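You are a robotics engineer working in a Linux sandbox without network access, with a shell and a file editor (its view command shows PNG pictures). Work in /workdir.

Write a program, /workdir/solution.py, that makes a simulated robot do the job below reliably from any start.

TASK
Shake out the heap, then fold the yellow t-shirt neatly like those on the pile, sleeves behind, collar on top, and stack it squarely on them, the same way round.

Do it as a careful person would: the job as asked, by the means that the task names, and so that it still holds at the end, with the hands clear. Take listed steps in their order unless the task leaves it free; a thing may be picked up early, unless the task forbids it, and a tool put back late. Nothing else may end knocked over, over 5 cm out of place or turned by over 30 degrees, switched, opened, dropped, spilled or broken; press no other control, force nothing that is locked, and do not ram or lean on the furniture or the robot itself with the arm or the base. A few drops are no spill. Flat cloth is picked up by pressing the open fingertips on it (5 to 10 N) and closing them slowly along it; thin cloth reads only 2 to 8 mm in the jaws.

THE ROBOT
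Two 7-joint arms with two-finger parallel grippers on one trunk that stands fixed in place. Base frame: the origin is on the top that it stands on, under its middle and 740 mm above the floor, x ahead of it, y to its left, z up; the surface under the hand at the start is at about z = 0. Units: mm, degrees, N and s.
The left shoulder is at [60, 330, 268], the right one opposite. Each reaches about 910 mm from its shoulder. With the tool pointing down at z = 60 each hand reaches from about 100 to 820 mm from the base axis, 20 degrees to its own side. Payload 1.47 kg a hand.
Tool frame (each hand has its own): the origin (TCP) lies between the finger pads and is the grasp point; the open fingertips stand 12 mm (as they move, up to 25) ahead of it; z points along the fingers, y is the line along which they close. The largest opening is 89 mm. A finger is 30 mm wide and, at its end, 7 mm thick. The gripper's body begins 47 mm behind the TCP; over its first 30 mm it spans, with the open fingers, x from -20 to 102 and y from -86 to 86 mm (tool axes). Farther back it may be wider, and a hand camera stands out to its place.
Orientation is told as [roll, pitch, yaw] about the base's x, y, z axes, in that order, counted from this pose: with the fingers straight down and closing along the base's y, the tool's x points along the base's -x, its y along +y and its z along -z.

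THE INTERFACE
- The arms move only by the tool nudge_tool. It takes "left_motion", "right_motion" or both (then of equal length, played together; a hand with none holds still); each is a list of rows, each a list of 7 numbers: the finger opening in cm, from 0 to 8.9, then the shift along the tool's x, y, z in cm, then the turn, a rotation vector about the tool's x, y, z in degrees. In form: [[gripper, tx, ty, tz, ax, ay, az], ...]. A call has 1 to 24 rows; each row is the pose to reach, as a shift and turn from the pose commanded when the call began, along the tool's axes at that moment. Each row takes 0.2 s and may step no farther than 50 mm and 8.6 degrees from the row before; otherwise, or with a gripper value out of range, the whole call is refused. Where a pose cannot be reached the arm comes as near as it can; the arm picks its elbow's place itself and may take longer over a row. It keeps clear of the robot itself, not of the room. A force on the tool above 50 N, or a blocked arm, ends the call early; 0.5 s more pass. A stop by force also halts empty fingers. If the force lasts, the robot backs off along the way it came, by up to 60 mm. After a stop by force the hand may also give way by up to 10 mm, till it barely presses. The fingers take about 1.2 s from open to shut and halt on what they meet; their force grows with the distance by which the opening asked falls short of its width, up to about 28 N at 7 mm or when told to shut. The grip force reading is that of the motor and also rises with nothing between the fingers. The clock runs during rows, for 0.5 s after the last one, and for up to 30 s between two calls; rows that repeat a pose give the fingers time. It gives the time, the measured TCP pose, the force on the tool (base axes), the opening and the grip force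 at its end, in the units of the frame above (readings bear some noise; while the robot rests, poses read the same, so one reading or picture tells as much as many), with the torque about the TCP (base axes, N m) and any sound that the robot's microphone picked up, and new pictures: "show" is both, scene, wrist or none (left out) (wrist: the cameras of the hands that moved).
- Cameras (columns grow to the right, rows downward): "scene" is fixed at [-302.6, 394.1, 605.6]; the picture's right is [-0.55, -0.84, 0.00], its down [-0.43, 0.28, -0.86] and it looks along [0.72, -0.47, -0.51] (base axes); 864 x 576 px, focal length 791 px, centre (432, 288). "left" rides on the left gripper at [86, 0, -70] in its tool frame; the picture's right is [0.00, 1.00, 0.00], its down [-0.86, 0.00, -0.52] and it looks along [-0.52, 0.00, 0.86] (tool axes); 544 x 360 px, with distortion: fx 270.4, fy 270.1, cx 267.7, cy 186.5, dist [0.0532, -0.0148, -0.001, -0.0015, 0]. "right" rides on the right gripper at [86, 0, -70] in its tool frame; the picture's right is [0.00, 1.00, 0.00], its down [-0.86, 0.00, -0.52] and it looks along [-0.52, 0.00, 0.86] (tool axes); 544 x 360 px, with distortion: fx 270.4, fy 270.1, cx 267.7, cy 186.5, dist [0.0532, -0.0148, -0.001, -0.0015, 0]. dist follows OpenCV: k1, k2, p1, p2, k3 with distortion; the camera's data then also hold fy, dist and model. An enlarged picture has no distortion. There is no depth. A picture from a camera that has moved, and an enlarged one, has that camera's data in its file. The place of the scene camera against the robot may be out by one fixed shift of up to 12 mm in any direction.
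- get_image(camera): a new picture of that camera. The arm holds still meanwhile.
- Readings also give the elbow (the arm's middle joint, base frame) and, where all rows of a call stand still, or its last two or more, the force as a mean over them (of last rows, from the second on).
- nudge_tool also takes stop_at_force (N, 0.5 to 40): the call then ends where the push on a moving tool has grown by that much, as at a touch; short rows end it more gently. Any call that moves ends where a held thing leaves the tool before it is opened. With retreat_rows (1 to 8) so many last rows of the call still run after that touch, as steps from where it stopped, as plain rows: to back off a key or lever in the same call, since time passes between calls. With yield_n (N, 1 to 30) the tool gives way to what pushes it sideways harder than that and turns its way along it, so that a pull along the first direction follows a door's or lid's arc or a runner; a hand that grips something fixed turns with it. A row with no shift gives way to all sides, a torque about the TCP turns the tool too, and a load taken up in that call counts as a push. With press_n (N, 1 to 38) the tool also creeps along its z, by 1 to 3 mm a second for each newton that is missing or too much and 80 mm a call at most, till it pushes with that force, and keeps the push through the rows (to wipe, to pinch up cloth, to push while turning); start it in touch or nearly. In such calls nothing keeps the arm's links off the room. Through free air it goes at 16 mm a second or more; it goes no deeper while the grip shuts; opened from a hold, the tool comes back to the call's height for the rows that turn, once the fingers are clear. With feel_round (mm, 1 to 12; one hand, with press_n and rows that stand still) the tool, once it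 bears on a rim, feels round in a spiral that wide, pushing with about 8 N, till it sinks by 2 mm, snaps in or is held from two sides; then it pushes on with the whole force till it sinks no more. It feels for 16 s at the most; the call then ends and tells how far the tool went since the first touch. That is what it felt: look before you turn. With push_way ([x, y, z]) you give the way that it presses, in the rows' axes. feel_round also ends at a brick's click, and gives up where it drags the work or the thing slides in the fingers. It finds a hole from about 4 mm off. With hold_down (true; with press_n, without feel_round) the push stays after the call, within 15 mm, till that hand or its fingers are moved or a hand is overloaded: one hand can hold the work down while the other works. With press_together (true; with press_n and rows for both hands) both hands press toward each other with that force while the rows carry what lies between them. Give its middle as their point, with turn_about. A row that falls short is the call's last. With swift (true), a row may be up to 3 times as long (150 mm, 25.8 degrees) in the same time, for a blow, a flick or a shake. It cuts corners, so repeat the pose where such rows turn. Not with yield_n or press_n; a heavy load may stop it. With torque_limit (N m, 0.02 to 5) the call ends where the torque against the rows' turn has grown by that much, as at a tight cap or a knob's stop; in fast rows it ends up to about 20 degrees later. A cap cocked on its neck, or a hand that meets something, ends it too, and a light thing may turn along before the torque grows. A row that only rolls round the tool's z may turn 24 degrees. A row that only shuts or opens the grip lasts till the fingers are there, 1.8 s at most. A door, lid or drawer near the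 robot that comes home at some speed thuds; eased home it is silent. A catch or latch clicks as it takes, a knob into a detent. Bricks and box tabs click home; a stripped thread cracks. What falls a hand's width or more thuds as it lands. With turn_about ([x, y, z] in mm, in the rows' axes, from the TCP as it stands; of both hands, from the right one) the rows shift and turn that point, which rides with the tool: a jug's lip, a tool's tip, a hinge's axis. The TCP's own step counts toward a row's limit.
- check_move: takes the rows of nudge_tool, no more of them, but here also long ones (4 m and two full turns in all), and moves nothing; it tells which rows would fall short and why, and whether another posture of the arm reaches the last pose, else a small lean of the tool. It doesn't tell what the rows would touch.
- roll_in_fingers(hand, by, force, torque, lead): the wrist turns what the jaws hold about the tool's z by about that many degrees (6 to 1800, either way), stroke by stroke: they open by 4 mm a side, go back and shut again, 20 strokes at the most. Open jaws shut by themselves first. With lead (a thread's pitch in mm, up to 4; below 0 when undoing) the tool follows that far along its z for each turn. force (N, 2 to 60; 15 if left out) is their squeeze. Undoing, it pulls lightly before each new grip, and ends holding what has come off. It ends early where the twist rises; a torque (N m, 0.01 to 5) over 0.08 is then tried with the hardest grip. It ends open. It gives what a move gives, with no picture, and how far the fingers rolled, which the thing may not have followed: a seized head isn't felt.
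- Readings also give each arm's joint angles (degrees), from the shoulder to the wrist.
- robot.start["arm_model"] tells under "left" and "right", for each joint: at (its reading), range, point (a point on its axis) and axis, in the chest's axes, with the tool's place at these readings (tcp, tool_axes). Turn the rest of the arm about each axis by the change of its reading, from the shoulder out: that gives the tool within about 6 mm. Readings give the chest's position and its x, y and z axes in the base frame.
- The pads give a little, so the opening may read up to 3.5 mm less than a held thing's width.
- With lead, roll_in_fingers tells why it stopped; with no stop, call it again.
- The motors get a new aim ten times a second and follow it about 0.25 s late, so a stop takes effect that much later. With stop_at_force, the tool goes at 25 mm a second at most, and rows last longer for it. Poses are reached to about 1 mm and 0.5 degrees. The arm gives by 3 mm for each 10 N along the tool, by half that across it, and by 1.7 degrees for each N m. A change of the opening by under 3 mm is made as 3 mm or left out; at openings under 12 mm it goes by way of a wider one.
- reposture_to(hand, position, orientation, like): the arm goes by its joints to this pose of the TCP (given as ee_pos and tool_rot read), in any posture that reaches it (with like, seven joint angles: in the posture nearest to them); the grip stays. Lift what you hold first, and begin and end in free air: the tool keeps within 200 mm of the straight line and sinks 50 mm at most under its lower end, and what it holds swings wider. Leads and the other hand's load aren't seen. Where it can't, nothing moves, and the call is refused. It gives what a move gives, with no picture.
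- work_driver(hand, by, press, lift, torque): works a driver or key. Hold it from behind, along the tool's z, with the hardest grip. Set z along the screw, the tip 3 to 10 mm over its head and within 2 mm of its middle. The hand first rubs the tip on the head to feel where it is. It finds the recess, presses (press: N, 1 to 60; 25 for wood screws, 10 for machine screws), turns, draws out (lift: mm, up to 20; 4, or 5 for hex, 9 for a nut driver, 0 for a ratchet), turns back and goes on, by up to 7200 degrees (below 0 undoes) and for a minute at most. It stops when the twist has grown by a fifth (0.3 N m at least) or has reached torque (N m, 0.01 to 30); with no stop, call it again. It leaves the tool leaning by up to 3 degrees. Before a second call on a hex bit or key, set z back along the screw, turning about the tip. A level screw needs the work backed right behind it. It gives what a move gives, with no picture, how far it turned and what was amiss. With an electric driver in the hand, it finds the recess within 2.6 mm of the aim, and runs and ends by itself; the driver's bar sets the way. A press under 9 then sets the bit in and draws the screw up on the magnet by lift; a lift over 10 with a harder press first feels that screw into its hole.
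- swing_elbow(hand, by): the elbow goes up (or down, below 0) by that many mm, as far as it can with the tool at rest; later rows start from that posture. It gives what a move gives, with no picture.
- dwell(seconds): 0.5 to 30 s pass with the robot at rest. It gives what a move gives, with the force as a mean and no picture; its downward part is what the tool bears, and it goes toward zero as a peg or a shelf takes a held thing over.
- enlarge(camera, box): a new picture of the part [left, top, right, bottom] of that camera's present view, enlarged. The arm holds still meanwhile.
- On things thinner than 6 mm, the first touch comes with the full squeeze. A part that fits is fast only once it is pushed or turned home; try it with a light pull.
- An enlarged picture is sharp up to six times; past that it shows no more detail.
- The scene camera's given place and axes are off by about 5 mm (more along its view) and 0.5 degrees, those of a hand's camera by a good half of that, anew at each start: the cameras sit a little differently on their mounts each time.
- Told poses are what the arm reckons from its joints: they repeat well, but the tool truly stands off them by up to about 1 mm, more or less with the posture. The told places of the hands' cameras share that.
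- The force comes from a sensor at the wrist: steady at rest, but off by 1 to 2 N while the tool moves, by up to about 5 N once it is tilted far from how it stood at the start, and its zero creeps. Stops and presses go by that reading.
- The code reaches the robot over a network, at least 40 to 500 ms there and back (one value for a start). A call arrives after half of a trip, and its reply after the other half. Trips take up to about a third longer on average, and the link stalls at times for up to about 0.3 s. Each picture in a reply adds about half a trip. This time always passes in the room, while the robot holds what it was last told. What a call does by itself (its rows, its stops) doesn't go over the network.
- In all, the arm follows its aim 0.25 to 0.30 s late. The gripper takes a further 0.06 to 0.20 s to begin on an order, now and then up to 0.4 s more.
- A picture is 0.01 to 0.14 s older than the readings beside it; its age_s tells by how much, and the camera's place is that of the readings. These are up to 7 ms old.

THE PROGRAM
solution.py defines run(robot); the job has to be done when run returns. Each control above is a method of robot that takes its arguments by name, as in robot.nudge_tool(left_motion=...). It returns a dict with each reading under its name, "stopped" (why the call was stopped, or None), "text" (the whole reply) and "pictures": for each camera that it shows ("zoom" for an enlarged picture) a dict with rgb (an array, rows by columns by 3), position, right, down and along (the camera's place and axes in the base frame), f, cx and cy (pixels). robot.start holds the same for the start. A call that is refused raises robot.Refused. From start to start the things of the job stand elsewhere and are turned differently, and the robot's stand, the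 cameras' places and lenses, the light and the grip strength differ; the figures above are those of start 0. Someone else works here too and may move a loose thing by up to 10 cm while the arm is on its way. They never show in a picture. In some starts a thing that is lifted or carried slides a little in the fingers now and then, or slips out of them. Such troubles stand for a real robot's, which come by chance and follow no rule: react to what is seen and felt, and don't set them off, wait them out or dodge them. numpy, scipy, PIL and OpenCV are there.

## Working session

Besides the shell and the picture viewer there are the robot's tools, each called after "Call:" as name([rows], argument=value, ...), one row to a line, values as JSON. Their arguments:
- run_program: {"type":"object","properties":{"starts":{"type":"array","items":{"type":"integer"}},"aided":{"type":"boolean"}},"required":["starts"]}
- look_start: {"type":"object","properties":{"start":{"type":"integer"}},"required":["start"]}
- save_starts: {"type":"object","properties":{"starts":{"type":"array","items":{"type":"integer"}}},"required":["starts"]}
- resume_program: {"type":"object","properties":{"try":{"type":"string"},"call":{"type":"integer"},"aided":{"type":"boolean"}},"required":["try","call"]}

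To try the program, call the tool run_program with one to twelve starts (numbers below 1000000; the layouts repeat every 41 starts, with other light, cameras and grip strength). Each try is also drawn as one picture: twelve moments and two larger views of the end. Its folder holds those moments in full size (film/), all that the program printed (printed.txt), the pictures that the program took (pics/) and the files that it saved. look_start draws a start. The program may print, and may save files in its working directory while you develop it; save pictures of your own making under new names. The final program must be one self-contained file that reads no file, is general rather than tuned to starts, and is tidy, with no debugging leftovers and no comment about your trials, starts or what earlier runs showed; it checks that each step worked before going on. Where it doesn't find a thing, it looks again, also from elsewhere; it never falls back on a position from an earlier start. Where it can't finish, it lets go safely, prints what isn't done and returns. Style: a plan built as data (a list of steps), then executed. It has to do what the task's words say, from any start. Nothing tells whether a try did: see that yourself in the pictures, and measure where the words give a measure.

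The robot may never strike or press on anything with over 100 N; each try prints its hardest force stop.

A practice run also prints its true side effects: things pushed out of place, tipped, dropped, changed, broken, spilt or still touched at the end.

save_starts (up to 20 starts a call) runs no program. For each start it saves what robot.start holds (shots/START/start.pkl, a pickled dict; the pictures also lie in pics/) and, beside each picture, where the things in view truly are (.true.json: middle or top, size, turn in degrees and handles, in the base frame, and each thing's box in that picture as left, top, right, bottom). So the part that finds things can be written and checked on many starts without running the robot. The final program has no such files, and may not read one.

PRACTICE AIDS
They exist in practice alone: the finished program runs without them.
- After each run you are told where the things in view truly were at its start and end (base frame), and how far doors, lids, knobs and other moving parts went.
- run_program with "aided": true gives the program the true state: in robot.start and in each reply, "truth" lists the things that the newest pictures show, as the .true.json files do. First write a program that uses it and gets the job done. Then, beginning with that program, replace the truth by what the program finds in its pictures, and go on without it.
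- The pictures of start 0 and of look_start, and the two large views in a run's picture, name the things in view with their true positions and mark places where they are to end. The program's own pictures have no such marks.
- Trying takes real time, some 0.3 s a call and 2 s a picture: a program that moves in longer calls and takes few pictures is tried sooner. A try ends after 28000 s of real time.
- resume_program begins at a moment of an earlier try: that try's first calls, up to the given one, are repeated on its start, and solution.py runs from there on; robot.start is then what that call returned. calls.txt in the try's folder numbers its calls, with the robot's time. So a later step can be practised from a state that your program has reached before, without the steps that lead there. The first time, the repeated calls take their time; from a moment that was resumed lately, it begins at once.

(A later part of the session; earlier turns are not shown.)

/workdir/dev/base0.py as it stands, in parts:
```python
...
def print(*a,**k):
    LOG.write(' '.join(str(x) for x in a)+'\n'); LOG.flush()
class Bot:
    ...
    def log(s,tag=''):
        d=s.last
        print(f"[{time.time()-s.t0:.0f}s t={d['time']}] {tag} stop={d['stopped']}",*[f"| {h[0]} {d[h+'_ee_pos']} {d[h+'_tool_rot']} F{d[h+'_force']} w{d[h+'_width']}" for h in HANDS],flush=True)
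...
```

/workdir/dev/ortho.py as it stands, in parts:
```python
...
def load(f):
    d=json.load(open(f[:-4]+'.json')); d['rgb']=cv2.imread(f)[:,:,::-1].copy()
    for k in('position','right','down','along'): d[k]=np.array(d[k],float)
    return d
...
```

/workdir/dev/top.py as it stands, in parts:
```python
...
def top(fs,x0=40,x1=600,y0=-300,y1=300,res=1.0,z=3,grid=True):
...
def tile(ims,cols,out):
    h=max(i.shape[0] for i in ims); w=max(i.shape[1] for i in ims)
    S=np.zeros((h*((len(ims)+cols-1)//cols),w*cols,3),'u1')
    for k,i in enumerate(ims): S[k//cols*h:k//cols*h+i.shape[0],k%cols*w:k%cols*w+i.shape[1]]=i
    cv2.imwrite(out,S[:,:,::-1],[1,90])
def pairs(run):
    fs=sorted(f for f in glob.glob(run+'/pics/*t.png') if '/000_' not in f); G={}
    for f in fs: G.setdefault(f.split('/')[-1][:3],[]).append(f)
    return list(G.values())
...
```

```bash
cd /workdir; cat dev/ortho.py; cat dev/top.py; cat dev/sheet.py; cat dev/chroma.py; tail -30 solution.py
```

```text
import json,glob,sys
import numpy as np, cv2
def load(f):
    d=json.load(open(f[:-4]+'.json')); d['rgb']=cv2.imread(f)[:,:,::-1].copy()
    for k in('position','right','down','along'): d[k]=np.array(d[k],float)
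    return d
def proj(c,P):
    q=P-c['position']; z=q@c['along']; x=q@c['right']/z; y=q@c['down']/z
    if 'dist' in c:
        k1,k2,p1,p2,k3=c['dist']; r=np.minimum(x*x+y*y,2.5); a=1+k1*r+k2*r*r+k3*r**3
        x,y=x*a+2*p1*x*y+p2*(r+2*x*x),y*a+p1*(r+2*y*y)+2*p2*x*y
    u=c['f']*x+c['cx']; v=c.get('fy',c['f'])*y+c['cy']
    return np.where(z>0,u,-1),np.where(z>0,v,-1)
def ortho(c,X,Y,z=0):
    u,v=proj(c,np.stack([X,Y,X*0+z],-1))
    im=cv2.remap(c['rgb'],u.astype('f4'),v.astype('f4'),cv2.INTER_LINEAR)
    h,w=c['rgb'].shape[:2]; ok=(u>=0)&(u<w-1)&(v>=0)&(v<h-1)
    return im,ok,u,v
if __name__=='__main__':
    out=[]
    for run in sys.argv[1:]:
        X,Y=np.meshgrid(np.arange(900,-300,-1.5),np.arange(1200,-1200,-1.5),indexing='ij')
        best=np.zeros(X.shape); M=np.zeros(X.shape+(3,),'u1')
        fs=sorted(glob.glob(run+'/pics/*t.png'))[2:8]
        for f in fs:
            c=load(f); im,ok,u,v=ortho(c,X,Y)
            fing=(v>222)&(((u>20)&(u<180))|((u>365)&(u<530)))
            w=ok*(~fing)*1/(1+np.hypot(u-272,v-180))
            M[w>best]=im[w>best]; best=np.maximum(w,best)
        for x in range(-200,900,100):
            r=int((900-x)/1.5); M[r,::4]=255; cv2.putText(M,str(x),(0,r),0,.4,(0,255,255))
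        for y in range(-1100,1200,100):
            r=int((1200-y)/1.5); M[::4,r]=255; cv2.putText(M,str(y),(r,10),0,.4,(0,255,255))
        out.append(M)
    cv2.imwrite('pics/a.jpg',np.vstack(out)[:,:,::-1])
import sys,glob,re
sys.path.insert(0,'/workdir/dev')
from ortho import *
def top(fs,x0=40,x1=600,y0=-300,y1=300,res=1.0,z=3,grid=True):
    X,Y=np.meshgrid(np.arange(x1,x0,-res),np.arange(y1,y0,-res),indexing='ij')
    best=np.zeros(X.shape); M=np.zeros(X.shape+(3,),'u1')
    for f in fs:
        c=load(f); im,ok,u,v=ortho(c,X,Y,z)
        fing=(v>222)&(((u>20)&(u<180))|((u>365)&(u<530))) if 'dist' in c else np.zeros_like(ok)
        w=ok*np.where(fing,1e-3,1)/(1+np.hypot(u-272,v-180))
        M[w>best]=im[w>best]; best=np.maximum(w,best)
    if grid:
        for x in range(-200,900,100):
            r=int((x1-x)/res)
            if 0<=r<M.shape[0]: M[r,::6]=255; cv2.putText(M,str(x),(0,r),0,.35,(0,255,255))
        for y in range(-1100,1200,100):
            r=int((y1-y)/res)
            if 0<=r<M.shape[1]: M[::6,r]=255; cv2.putText(M,str(y),(r,10),0,.35,(0,255,255))
    cv2.putText(M,fs[0].split('/')[-3]+' '+fs[0].split('/')[-1][:3],(5,M.shape[0]-6),0,.45,(0,255,255))
    return M
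def tile(ims,cols,out):
    h=max(i.shape[0] for i in ims); w=max(i.shape[1] for i in ims)
    S=np.zeros((h*((len(ims)+cols-1)//cols),w*cols,3),'u1')
    for k,i in enumerate(ims): S[k//cols*h:k//cols*h+i.shape[0],k%cols*w:k%cols*w+i.shape[1]]=i
    cv2.imwrite(out,S[:,:,::-1],[1,90])
def pairs(run):
    fs=sorted(f for f in glob.glob(run+'/pics/*t.png') if '/000_' not in f); G={}
    for f in fs: G.setdefault(f.split('/')[-1][:3],[]).append(f)
    return list(G.values())
if __name__=='__main__':
    cols=int(sys.argv[1]); res=float(sys.argv[2]); sel=eval('slice(%s)'%sys.argv[3])
    tile([top(p,res=res) for r in sys.argv[4:] for p in pairs(r)[sel]],cols,'/workdir/pics/a.jpg')
import sys,glob
from PIL import Image, ImageDraw
out=sys.argv[1]; cols=int(sys.argv[2]); w=int(sys.argv[3]); fs=sys.argv[4:]
h=w*2//3
im=Image.new('RGB',(cols*w,((len(fs)+cols-1)//cols)*h))
for i,f in enumerate(fs):
    a=Image.open(f).convert('RGB'); k=min(w/a.width,h/a.height); a=a.resize((int(a.width*k),int(a.height*k)),Image.LANCZOS)
    im.paste(a,((i%cols)*w,(i//cols)*h)); ImageDraw.Draw(im).text(((i%cols)*w+4,(i//cols)*h+4),'/'.join(f.split('/')[-3:]),fill='cyan')
im.save(out,quality=90)
import sys; sys.path.insert(0,'dev')
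from top import *
ims=[]
fs=[f for s in (0,1,2,3,4,5,6,8) for f in pairs(f'runs/008_start{s}')[1]]
for f in fs:
    c=load(f); im=cv2.GaussianBlur(c['rgb'].astype('f4'),(0,0),1)+2
    a=np.log(im[...,1]/im[...,0]); b=np.log(im[...,1]/im[...,2])
    H,_,_=np.histogram2d(b.ravel(),a.ravel(),[np.linspace(-.3,1.7,201),np.linspace(-.6,.2,161)])
    H=(np.log1p(H)/np.log1p(H.max())*255).astype('u1')[::-1]
    H=cv2.applyColorMap(H,cv2.COLORMAP_JET)[:,:,::-1]
    ims.append(np.hstack([cv2.resize(c['rgb'],(300,200)),H]))
tile(ims,4,'pics/a.jpg')
        s.n+=1
        return p
START=int(os.getcwd().split('start')[-1].split('_')[0]) if 'start' in os.getcwd() else 0
def tip(w): return 12+np.sqrt(55**2-((w-18)/2)**2)-42.04
def shirt(b):
    for x in b.last.get('truth') or []:
        if x['name']=='yellow t-shirt': return x
def tr(b):
    t=shirt(b)
    if t: print('    truth',t['own_corners'],'neck',t['neck'],'open',t['lies_open'],'top',t['top_z'],flush=True)
    return t

def pinch(b,pts,w=45,f=7,z0=0,over=90,mode='press'):
    b.go(**{h:[((p[0],p[1],z0+over),R,w/10),((p[0],p[1],z0+tip(w)+5),)] for h,(p,R) in pts.items()},tag='over')
    if mode=='press':
        b.play({h:[(b.pos(h),b.R(h),x/10) for x in (w,w,0)] for h in pts},tag='pinch',press_n=f)
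    else:
        b.go(**{h:((p[0],p[1],z0+tip(w)+mode),) for h,(p,R) in pts.items()},tag='press')
        b.go(**{h:((p[0],p[1],z0+tip(w)+mode),None,0) for h,(p,R) in pts.items()},tag='shut')
def Y(a): return rpy(0,0,a)
def look(b,x=330):
    b.go(left=((x,110,440),rpy(0,26,0),8.9),right=((x,-110,440),rpy(0,26,0),8.9),tag='look',show='both'); tr(b)
def both(b,l,yl,yr,**k):
    return b.go(left=[((x,yl,z),) for x,z in l],right=[((x,yr,z),) for x,z in l],**k)
def run(robot):
    b=Bot(robot)
    look(b)
    b.go(left=((300,520,400),rpy(0,31,0)),right=((300,-520,400),rpy(0,31,0)),show='wrist')
    b.go(left=(None,None,0),right=(None,None,0),show='wrist')
    b.go(left=(None,None,4.5),right=(None,None,4.5),show='wrist')
```

View /workdir/start0/pics/000_scene.png

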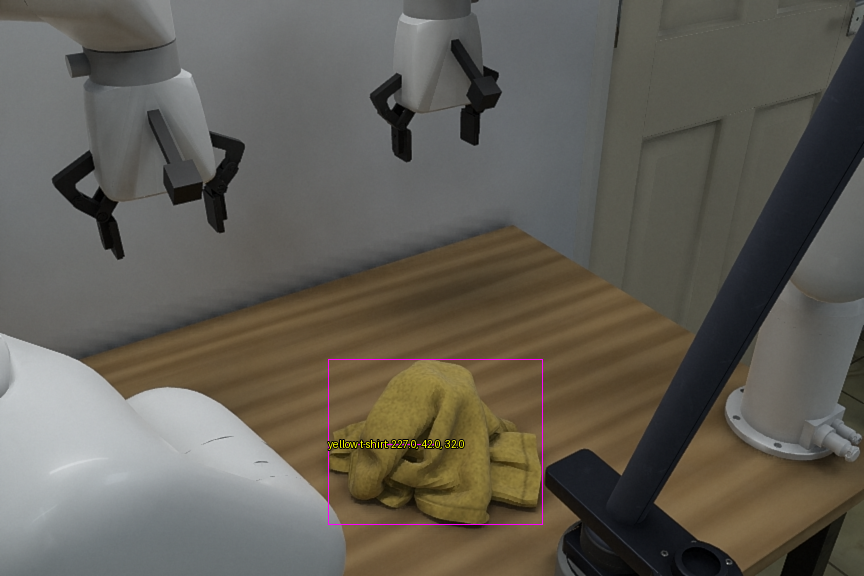

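```bash
cd /workdir; ls runs/009_start8/pics; cat runs/009_start8/log.txt | cut -c1-250; cat > dev/sv.py <<'E'
import sys; sys.path.insert(0,'dev')
from top import *
ims=[]
for s in (8,11,16,17,23,30,10,18,14,7):
    r=f'runs/009_start{s}'
    P=pairs(r)
    if not P: continue
    ims.append(top(P[0]+P[1],x0=-200,x1=750,y0=-950,y1=950,res=2.4,z=0))
tile(ims,2,'pics/a.jpg')
E
python3 dev/sv.py
```

```text
000_left.json
000_left.png
000_right.json
000_right.png
000_scene.json
000_scene.png
001_left.json
001_left.png
001_right.json
001_right.png
001_scene.json
001_scene.png
002_left.json
002_left.png
002_right.json
002_right.png
003_left.json
003_left.png
003_right.json
003_right.png
005_left.json
005_left.png
005_right.json
005_right.png
[3s t=1.6] look stop=None | l [330.0, 110.0, 439.7] [0.0, 25.6, -0.3] F[0.4, 0.2, -1.4] w88.7 | r [330.0, -110.2, 440.1] [0.0, 25.8, -0.1] F[0.1, -0.2, 0.5] w88.7
       [42.3, -2.9, -12.5, 84.5, 13.5, 120.2, -145.9] [58.2, -3.0, -27.9, 84.3, 13.2, 120.2, -144.8] [95.1, 313.9, 563.1] [97.0, -316.8, 563.0]
[10s t=5.2]  stop=None | l [297.7, 519.1, 400.9] [0.1, 31.3, 0.4] F[0.0, 0.1, -1.8] w88.7 | r [300.7, -519.9, 399.6] [-0.1, 31.3, 0.0] F[0.0, -0.1, 0.1] w88.7
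       [67.5, -38.8, -61.8, 95.1, -32.0, 134.2, -175.2] [78.1, -50.4, -59.6, 93.0, -36.4, 141.4, -163.6] [40.0, 498.9, 512.1] [60.9, -543.8, 474.9]
[15s t=8.5]  stop=None | l [297.6, 519.1, 400.8] [0.1, 31.3, 0.4] F[0.0, 0.0, -1.7] w0.0 | r [300.9, -520.0, 400.3] [-0.1, 31.3, 0.0] F[0.0, -0.1, -0.1] w0.0
       [67.5, -38.8, -61.8, 95.2, -32.0, 134.2, -175.2] [78.1, -50.4, -59.5, 92.8, -36.4, 141.5, -163.6] [40.0, 498.9, 512.1] [61.1, -543.1, 475.2]
[18s t=10.1]  stop=None | l [297.8, 519.5, 400.6] [0.1, 31.3, 0.4] F[0.3, 0.2, -2.0] w44.8 | r [300.9, -520.0, 400.3] [-0.1, 31.3, 0.0] F[0.0, 0.1, 0.0] w45.2
       [67.5, -38.8, -61.9, 95.1, -32.1, 134.2, -175.3] [78.1, -50.4, -59.5, 92.8, -36.4, 141.5, -163.6] [40.0, 498.9, 512.1] [61.1, -544.0, 474.9]
```

View /workdir/pics/a.jpg

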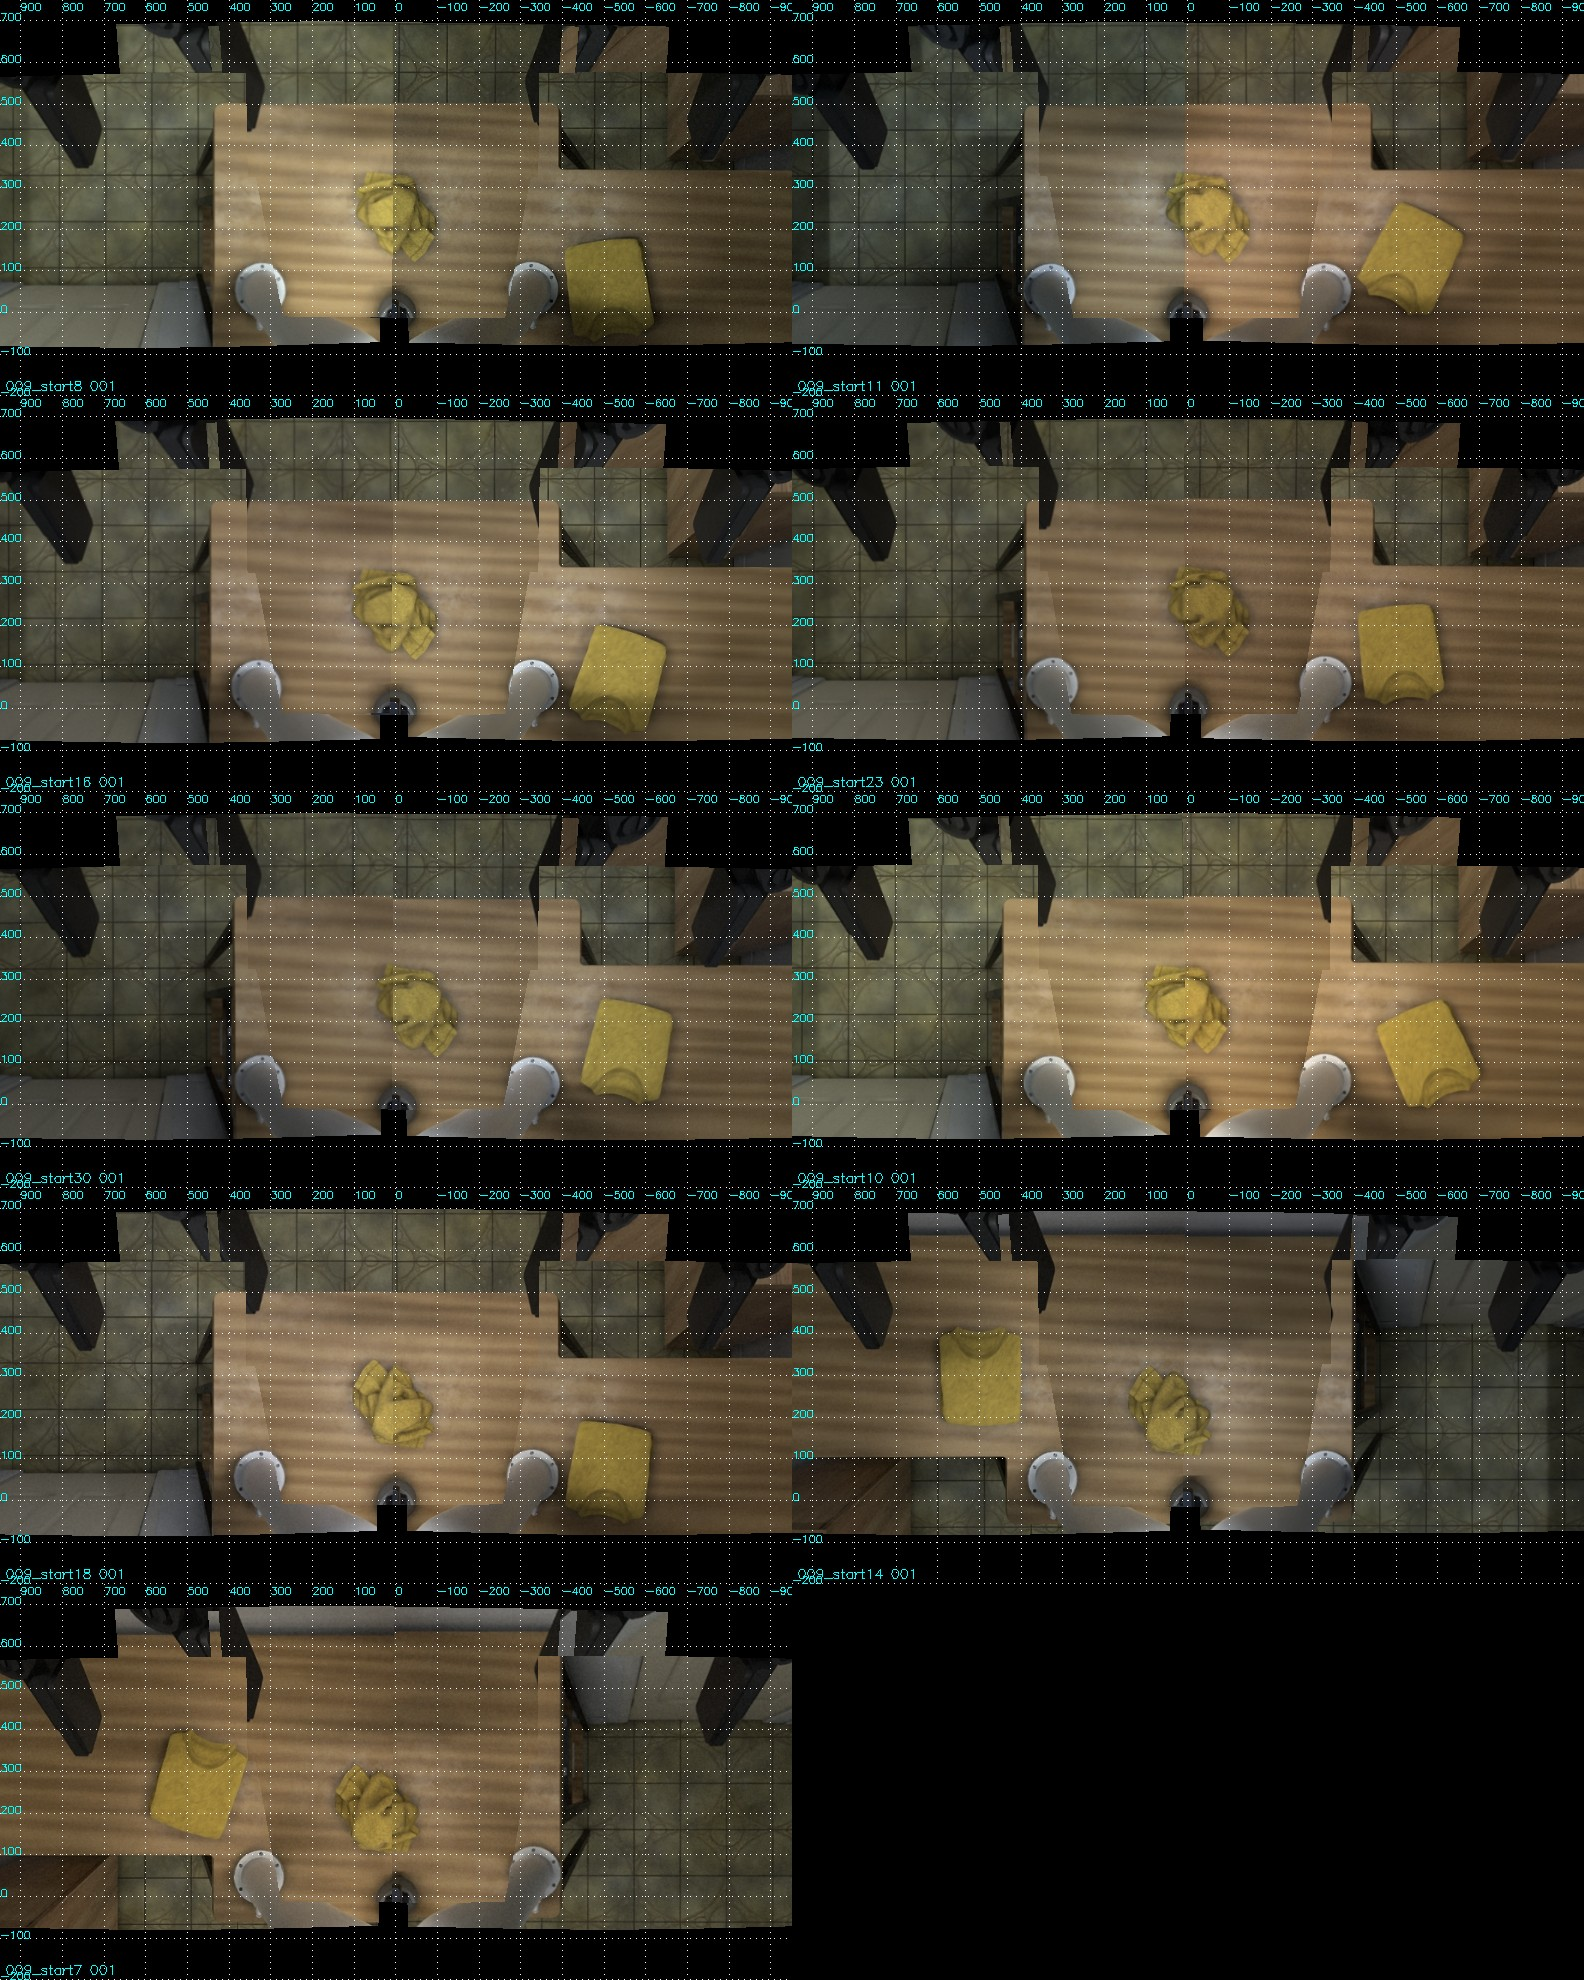

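```bash
cd /workdir; ls runs/008_start0; cat runs/008_start0/calls.txt | cut -c1-160; f=$(ls runs/008_start0/*.py 2>/dev/null | head -1); [ -n "$f" ] && sed -n '/^def run/,$p' $f; python3 dev/top.py 4 1.5 1,3 runs/008_start{0,1,2,3,5,6,4,8}
```

```text
calls.txt
film
film.png
log.txt
pics
printed.txt
solution.py
1 2.1 s nudge_tool
2 4.7 s nudge_tool
3 7.2 s nudge_tool
4 9.0 s nudge_tool
5 11.1 s nudge_tool
6 12.7 s nudge_tool
7 15.6 s nudge_tool
8 16.7 s nudge_tool
9 18.4 s nudge_tool
10 21.6 s nudge_tool
11 23.4 s nudge_tool
12 25.3 s nudge_tool
13 29.0 s nudge_tool
14 30.7 s nudge_tool
15 32.3 s nudge_tool
16 35.8 s nudge_tool
17 40.1 s nudge_tool
18 41.3 s nudge_tool
19 43.1 s nudge_tool
20 46.4 s nudge_tool
21 47.0 s get_image
22 49.0 s nudge_tool
23 51.1 s nudge_tool
24 51.5 s get_image
25 56.5 s nudge_tool
26 58.2 s nudge_tool
27 59.9 s nudge_tool
28 63.3 s nudge_tool
def run(robot):
    b=Bot(robot); t=tr(b)
    V=[0,1,2,3,5,6,4,8,9,10,11,16].index(START)
    look(b)
    s=[np.array(x) for x in t['own_corners'][2:]]
    s.sort(key=lambda p:-p[1]); L,R=s
    b.go(left=((300,250,300),Y(30)),right=((300,-250,300),Y(-30)))
    mode='press' if V%2 else 1
    pinch(b,{'left':(L,Y(60))},45,mode=mode); tr(b)
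    b.go(left=[((L[0],L[1]+20,60),),((max(L[0],200),L[1]+70,70),)],tag='aside'); t=tr(b)
    R=min([np.array(x) for x in t['own_corners'][2:]],key=lambda p:p[1])
    pinch(b,{'right':(R,Y(-60))},45,mode=mode); tr(b)
    b.go(left=[((b.pos('left')[0],b.pos('left')[1],120),),((260,190,400),Y(90))],right=[((R[0],R[1]-20,120),),((260,-190,400),Y(-90))],tag='lift'); tr(b)
    both(b,[(260,400)],260,-260,stop_at_force=1.5,step=10,tag='stretch'); tr(b)
    yl,yr=b.pos('left')[1]-4,b.pos('right')[1]+4
    both(b,[(260,330),(260,450),(260,330),(260,450),(260,400)],yl,yr,swift=True,step=140,tag='shake'); tr(b)
    both(b,[(200,300),(430,70),(460,35)],yl,yr,tag='lay'); tr(b)
    b.go(left=(None,None,4.5),right=(None,None,4.5),tag='open')
    both(b,[(440,150)],yl,yr,tag='up')
    look(b); t=shirt(b)
    s=[np.array(x) for x in t['own_corners'][:2]]; s.sort(key=lambda p:-p[1]); L,R=s
    ya=[90,0,45][V%3]; ins=[(22,18),(16,24),(20,20)][V%3]
    pinch(b,{'left':(L+(ins[0],-ins[1],0),Y(ya)),'right':(R+(ins[0],ins[1],0),Y(-ya))},40,mode=mode); tr(b)
    d=np.linalg.norm(b.pos('left')-b.pos('right'))/2
    both(b,[(300,200),(300,500)],d,-d,tag='lift'); tr(b); b.pic('scene')
    both(b,[(300,500)],d+40,-d-40,stop_at_force=1.5,step=10,tag='stretch'); tr(b)
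    yl,yr=b.pos('left')[1]-3,b.pos('right')[1]+3
    both(b,[(340,450),(260,520),(340,450),(260,520),(300,500)],yl,yr,swift=True,step=140,tag='shake'); tr(b); b.pic('scene')
    if V%4<2: both(b,[(130,480),(130,420),(450,75),(485,32)],yl,yr,tag='lay')
    else: both(b,[(480,440),(480,410),(165,75),(135,32)],yl,yr,tag='lay')
    tr(b)
    b.go(left=(None,None,4.5),right=(None,None,4.5),tag='open')
    both(b,[(np.clip(b.pos('left')[0],200,460),150)],yl,yr,tag='up')
    look(b)
```

View /workdir/pics/a.jpg

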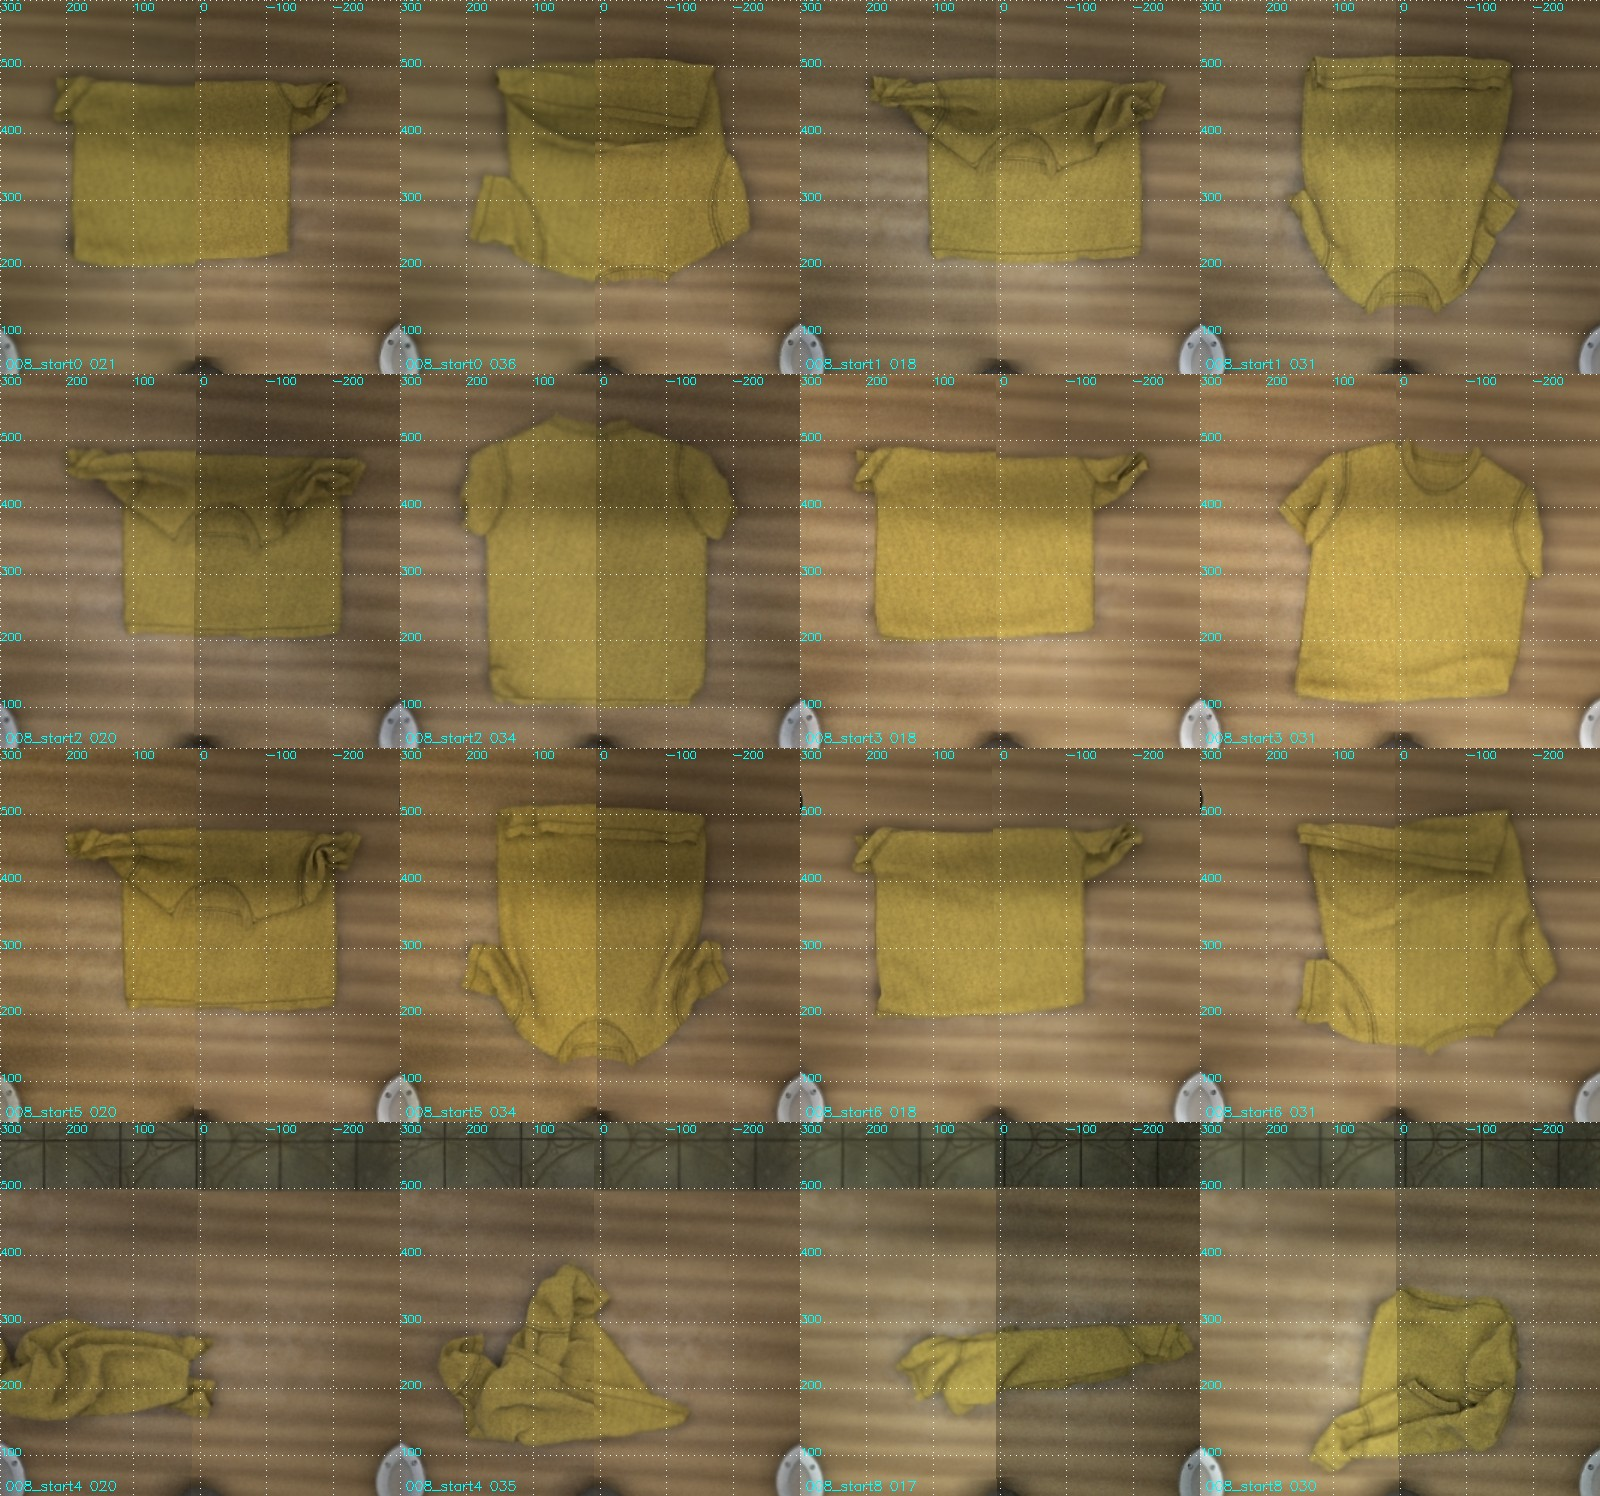

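```bash
cd /workdir; mkdir -p src; cat > src/a_arms.py <<'E'
"""Shakes out a heaped t-shirt, folds it and stacks it on a pile of folded ones.

Lengths are in mm, angles in degrees and forces in N, all in the base frame.
"""
from collections import namedtuple

import cv2
import numpy as np
from scipy import ndimage, optimize
from scipy.spatial.transform import Rotation

HANDS = ("left", "right")
SIDE = {"left": 1, "right": -1}
OTHER = {"left": "right", "right": "left"}
SHOULDER = {hand: np.array([60.0, 330.0 * SIDE[hand]]) for hand in HANDS}
DOWN = np.diag([-1.0, 1.0, -1.0])
YAW_MIDDLE = 140
MAX_ROWS = 24
OPEN = 89


class Setback(Exception):
    """A step did not work; the shirt has to be looked at again."""


def heading(angle):
    return np.array([np.cos(np.radians(angle)), np.sin(np.radians(angle))])


def angle_of(vector):
    return np.degrees(np.arctan2(vector[1], vector[0]))


def unit(vector):
    return np.asarray(vector, float) / max(np.linalg.norm(vector), 1e-9)


def across(vector):
    return np.array([-vector[1], vector[0]])


def wrap(angle, middle=0.0, period=360):
    return (angle - middle + period / 2) % period - period / 2 + middle


def finger_reach(opening):
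    """How far the fingertips stand ahead of the TCP at this opening."""
    return np.sqrt(55.0**2 - ((opening - 18) / 2) ** 2) - 30


class Pose(namedtuple("Pose", "x y z yaw lean_x lean_y grip")):
    """A hand's pose: the lean tips the wrist toward that horizontal direction."""

    @classmethod
    def at(cls, xy, z, yaw, lean=(0, 0), grip=0):
        return cls(xy[0], xy[1], z, yaw, lean[0], lean[1], grip)

    @property
    def xy(self):
        return np.array(self[:2])

    @property
    def place(self):
        return np.array(self[:3])

    @property
    def lean(self):
        return np.array(self[4:6])

    @property
    def axes(self):
        tip = Rotation.from_rotvec([-self.lean_y, self.lean_x, 0], degrees=True)
        return (tip * Rotation.from_euler("z", self.yaw, degrees=True)).as_matrix() @ DOWN

    def but(self, xy=None, lean=None, **fields):
        if xy is not None:
            fields.update(x=xy[0], y=xy[1])
        if lean is not None:
            fields.update(lean_x=lean[0], lean_y=lean[1])
        return self._replace(**fields)

    def raised(self, by):
        return self._replace(z=self.z + by)


class Arms:
    """Moves the hands along way points given in the base frame."""

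    def __init__(self, robot):
        self.robot = robot
        self.reply = robot.start
        self.pose = {}
        for hand in HANDS:
            width = self.width(hand)
            self.read_pose(hand, YAW_MIDDLE * SIDE[hand], min(width, OPEN) if width > 20 else 0)

    def width(self, hand):
        return self.reply[hand + "_width"]

    def read_pose(self, hand, yaw_near, grip):
        """Takes the commanded pose from the readings, allowing for the arm's give."""
        axes = Rotation.from_euler("xyz", self.reply[hand + "_tool_rot"], degrees=True).as_matrix() @ DOWN
        place = np.array(self.reply[hand + "_ee_pos"], float)
        force = np.array(self.reply[hand + "_force"], float)
        if np.linalg.norm(force) > 4:
            place -= 0.15 * (force + axes[:, 2] * (force @ axes[:, 2]))
        lean = -unit(axes[:2, 2]) * np.degrees(np.arccos(np.clip(-axes[2, 2], -1, 1)))
        spin = Pose(0, 0, 0, 0, *lean, 0).axes @ DOWN
        yaw = angle_of((spin.T @ axes @ DOWN)[:2, 0])
        self.pose[hand] = Pose(*place, wrap(yaw, yaw_near), *lean, grip)

    def rows(self, hand, poses):
        start = self.pose[hand]
        back = start.axes.T
        return [[float(pose.grip) / 10, *(back @ (pose.place - start.place) / 10).tolist(),
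                 *Rotation.from_matrix(back @ pose.axes).as_rotvec(degrees=True).tolist()] for pose in poses]

    def divide(self, ways, step, turn):
        """Cuts the hands' way points into rows that they pass together."""
        tracks = {hand: [self.pose[hand]] for hand in ways}
        for goals in zip(*ways.values()):
            legs = [(np.array(tracks[hand][-1]), np.array(goal)) for hand, goal in zip(ways, goals)]
            count = max(max(np.linalg.norm((b - a)[:3]) / step, np.linalg.norm((b - a)[3:6]) / turn) for a, b in legs)
            count = max(1, int(np.ceil(count)))
            for hand, (a, b) in zip(ways, legs):
                tracks[hand] += [Pose(*(a + (b - a) * k / count)[:6], b[6]) for k in range(1, count + 1)]
        return {hand: track[1:] for hand, track in tracks.items()}

    def reachable(self, ways):
        tracks = self.divide(ways, 1e4, 60)
        motion = {hand + "_motion": self.rows(hand, track) for hand, track in tracks.items()}
        try:
            return "fall short" not in self.robot.check_move(**motion)["text"]
        except self.robot.Refused:
            return False

    def play(self, tracks, **options):
        motion = {hand + "_motion": self.rows(hand, track) for hand, track in tracks.items()}
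        self.reply = self.robot.nudge_tool(**motion, **options)
        for hand, track in tracks.items():
            self.read_pose(hand, track[-1].yaw, track[-1].grip)

    def move(self, ways, step=45, turn=7.5, show="none", **options):
        """Follows the way points; raises Setback if the hands do not get there."""
        tracks = self.divide(ways, step, turn)
        count = len(next(iter(tracks.values())))
        for part in np.array_split(np.arange(count), -(-count // MAX_ROWS)):
            piece = {hand: track[part[0]:part[-1] + 1] for hand, track in tracks.items()}
            self.play(piece, show=show if part[-1] == count - 1 else "none", **options)
            if self.reply["stopped"]:
                raise Setback(self.reply["stopped"])
            for hand, track in piece.items():
                if np.linalg.norm(self.pose[hand].place - track[-1].place) > 10:
                    raise Setback(f"the {hand} hand did not reach its place")
E
cat > src/b_vision.py <<'E'


def project(picture, points):
    """Picture columns and rows of base-frame points; -1 behind the camera."""
    rays = points - np.asarray(picture["position"])
    depth = rays @ np.asarray(picture["along"])
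    ahead = depth > 1
    depth = np.where(ahead, depth, 1)
    x, y = rays @ np.asarray(picture["right"]) / depth, rays @ np.asarray(picture["down"]) / depth
    if picture.get("dist") is not None:
        k1, k2, p1, p2, k3 = picture["dist"]
        r = np.minimum(x * x + y * y, 2.5)
        gain = 1 + k1 * r + k2 * r**2 + k3 * r**3
        x, y = x * gain + 2 * p1 * x * y + p2 * (r + 2 * x * x), y * gain + p1 * (r + 2 * y * y) + 2 * p2 * x * y
    columns = picture["f"] * x + picture["cx"]
    rows = picture.get("fy", picture["f"]) * y + picture["cy"]
    return np.where(ahead, columns, -1).astype(np.float32), np.where(ahead, rows, -1).astype(np.float32)


class Grid:
    """A level window seen from above: rows run against x, columns against y."""

    def __init__(self, x_range, y_range, cell):
        self.corner, self.cell = np.array([x_range[1], y_range[1]], float), cell
        self.x, self.y = np.meshgrid(np.arange(x_range[1], x_range[0], -cell),
                                     np.arange(y_range[1], y_range[0], -cell), indexing="ij")

    def points(self, z):
        return np.dstack([self.x, self.y, np.full(self.x.shape, z)])

    def places(self, mask):
        return np.column_stack([self.x[mask], self.y[mask]])

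    def sample(self, layer, places):
        index = (self.corner - np.asarray(places, float)) / self.cell
        return ndimage.map_coordinates(layer, np.moveaxis(np.atleast_2d(index), -1, 0), output=float, order=1,
                                       mode="nearest")

    def fill(self, outline):
        mask = np.zeros(self.x.shape, np.uint8)
        index = (self.corner - outline)[:, ::-1] / self.cell
        return cv2.fillPoly(mask, [np.round(index * 8).astype(np.int32)], 1, shift=3) > 0


class Photo:
    """A hand camera's picture, with how yellow each pixel is against the wooden top."""

    YELLOW_OVER_WOOD = 0.43
    BENCH = Grid((100, 330), (-700, 700), 8)

    def __init__(self, picture):
        self.picture = picture
        rgb = cv2.GaussianBlur(np.asarray(picture["rgb"], np.float32), (0, 0), 0.8) + 2
        self.light = np.log(rgb[..., 0] + rgb[..., 1])
        self.green = np.log(rgb[..., 1] / rgb[..., 0])
        tint = self.green + np.log(rgb[..., 1] / rgb[..., 2])
        rows, columns = np.indices(tint.shape)
        height, width = tint.shape
        border = np.minimum(np.minimum(rows, height - 1 - rows), np.minimum(columns, width - 1 - columns))
        fingers = (rows > 222) & (((columns > 20) & (columns < 180)) | ((columns > 365) & (columns < 530)))
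        self.trust = np.where(fingers | (border < 2), 0, np.exp(-np.hypot(columns - width / 2, rows - height / 2) / 50))
        self.trust = self.trust.astype(np.float32)
        bench = self.BENCH.points(0)
        seen = (self.pick(self.trust, bench) > 0) & (np.abs(self.BENCH.y) < 370)
        tints, greens = self.pick(tint, bench)[seen], self.pick(self.green, bench)[seen]
        wood = np.abs(tints - np.percentile(tints, 15)) < 0.15
        self.yellow = (tint - np.median(tints[wood])) / self.YELLOW_OVER_WOOD
        self.green -= np.median(greens[wood])

    def pick(self, layer, points):
        return cv2.remap(layer, *project(self.picture, points), cv2.INTER_LINEAR)


class TopView:
    """Photos laid together on a level plane."""

    def __init__(self, photos, grid, z=3):
        self.photos, self.grid, self.z = photos, grid, z
        points = grid.points(z)
        self.trust = np.array([photo.pick(photo.trust, points) for photo in photos])
        self.seen = self.trust.max(0) > 0
        self.yellow = self.blend([photo.pick(photo.yellow, points) for photo in photos])
        self.green = self.blend([photo.pick(photo.green, points) for photo in photos])
        self.lights = [photo.pick(photo.light, points) for photo in photos]
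        self.cloth = ndimage.binary_opening(self.seen & (self.yellow > 0.55), iterations=2)

    def blend(self, layers):
        return (np.array(layers) * self.trust).sum(0) / np.maximum(self.trust.sum(0), 1e-12)

    def patches(self, least_area=6000):
        """The separate pieces of cloth in view, the largest first."""
        labels, count = ndimage.label(self.cloth)
        areas = ndimage.sum(self.cloth, labels, range(1, count + 1)) * self.grid.cell**2
        return [ndimage.binary_fill_holes(labels == k + 1) for k in np.argsort(-areas) if areas[k] > least_area]

    def creases(self):
        """Thin dark lines, such as seams and edges, as a share of the brightness."""
        fine, wide = 1.5 / self.grid.cell, 6 / self.grid.cell
        return self.blend([cv2.GaussianBlur(light, (0, 0), wide) - cv2.GaussianBlur(light, (0, 0), fine)
                           for light in self.lights])
E
cat > dev/off.py <<'E'
import sys,glob,json,os
sys.path.insert(0,'/workdir/dev')
from top import load,pairs,tile
import numpy as np,cv2
def lib(*parts):
    G={'__name__':'lib'}
    for f in sorted(glob.glob('/workdir/src/[a-y]_*.py')):
        if not parts or os.path.basename(f)[0] in parts: exec(compile(open(f).read(),f,'exec'),G)
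    return G
def rgb(view):
    pts=view.grid.points(view.z)
    ims=np.array([p.pick(np.asarray(p.picture['rgb']),pts) for p in view.photos])
    k=view.trust.argmax(0)
    return np.take_along_axis(ims,k[None,:,:,None],0)[0].copy()
def px(grid,p): 
    i=(grid.corner-np.asarray(p)[:2])/grid.cell
    return int(round(i[1])),int(round(i[0]))
def outline(im,mask,col=(255,0,0)):
    cs,_=cv2.findContours(mask.astype('u1'),cv2.RETR_LIST,cv2.CHAIN_APPROX_NONE); cv2.drawContours(im,cs,-1,col,1)
def poly(im,grid,P,col=(0,255,255),closed=True):
    cv2.polylines(im,[np.array([px(grid,p) for p in P])],closed,col,1)
def label(im,t,y=12): cv2.putText(im,t,(3,y),0,.42,(0,255,255))
E
cat > dev/t1.py <<'E'
from off import *
globals().update(lib())
ims=[]
g=Grid((30,600),(-300,300),1.5)
for s in (0,1,2,3,5,8):
    for P in pairs(f'runs/008_start{s}')[1:]:
        v=TopView([Photo(load(f)) for f in P],g)
        im=rgb(v); outline(im,v.patches()[0]); ims.append(im)
        c=v.creases(); ims.append(cv2.cvtColor(np.clip(128-c*1200,0,255).astype('u1'),cv2.COLOR_GRAY2RGB))
tile(ims,4,'pics/a.jpg')
E
python3 dev/t1.py
```

```text
(no output)
```

View /workdir/pics/a.jpg

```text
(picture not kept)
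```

```bash
cd /workdir; python3 dev/sheet.py pics/a.jpg 3 544 runs/009_start8/pics/00{2,3,5}_right.png runs/008_start2/pics/034_{left,right}.png runs/009_start14/pics/002_left.png; python3 - <<'E'
import sys; sys.path.insert(0,'/workdir/dev')
from off import *
globals().update(lib())
g=Grid((30,600),(-300,300),1.0)
v=TopView([Photo(load(f)) for f in pairs('runs/008_start2')[2]],g)
m=v.patches()[0]
for x in list(range(535,330,-10))+[300,250,200,150,120,110]:
    r=m[600-x]; 
    if r.any(): ys=g.y[0][r]; print(x,ys.max(),ys.min(),ys.max()-ys.min(),r.sum())
E
grep truth runs/008_start2/log.txt | tail -1
```

```text
525 82.0 -45.0 127.0 88
515 113.0 -71.0 184.0 185
505 134.0 -95.0 229.0 230
495 158.0 -123.0 281.0 282
485 177.0 -150.0 327.0 328
475 190.0 -163.0 353.0 354
465 194.0 -168.0 362.0 363
455 195.0 -172.0 367.0 368
445 198.0 -183.0 381.0 382
435 202.0 -190.0 392.0 393
425 205.0 -191.0 396.0 397
415 208.0 -195.0 403.0 404
405 207.0 -201.0 408.0 409
395 203.0 -203.0 406.0 407
385 200.0 -197.0 397.0 398
375 202.0 -190.0 392.0 393
365 191.0 -185.0 376.0 377
355 169.0 -175.0 344.0 333
345 168.0 -158.0 326.0 327
335 168.0 -158.0 326.0 327
300 168.0 -158.0 326.0 327
250 167.0 -158.0 325.0 326
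200 166.0 -157.0 323.0 324
150 165.0 -155.0 320.0 321
120 157.0 -142.0 299.0 300
110 133.0 -135.0 268.0 269
    truth [[114.0, -143.0, 2.0], [117.0, 156.0, 2.0], [406.0, 174.0, 9.0], [420.0, -165.0, 3.0]] neck [524.0, 10.0, 2.0] open 0.91 top 32.0
```

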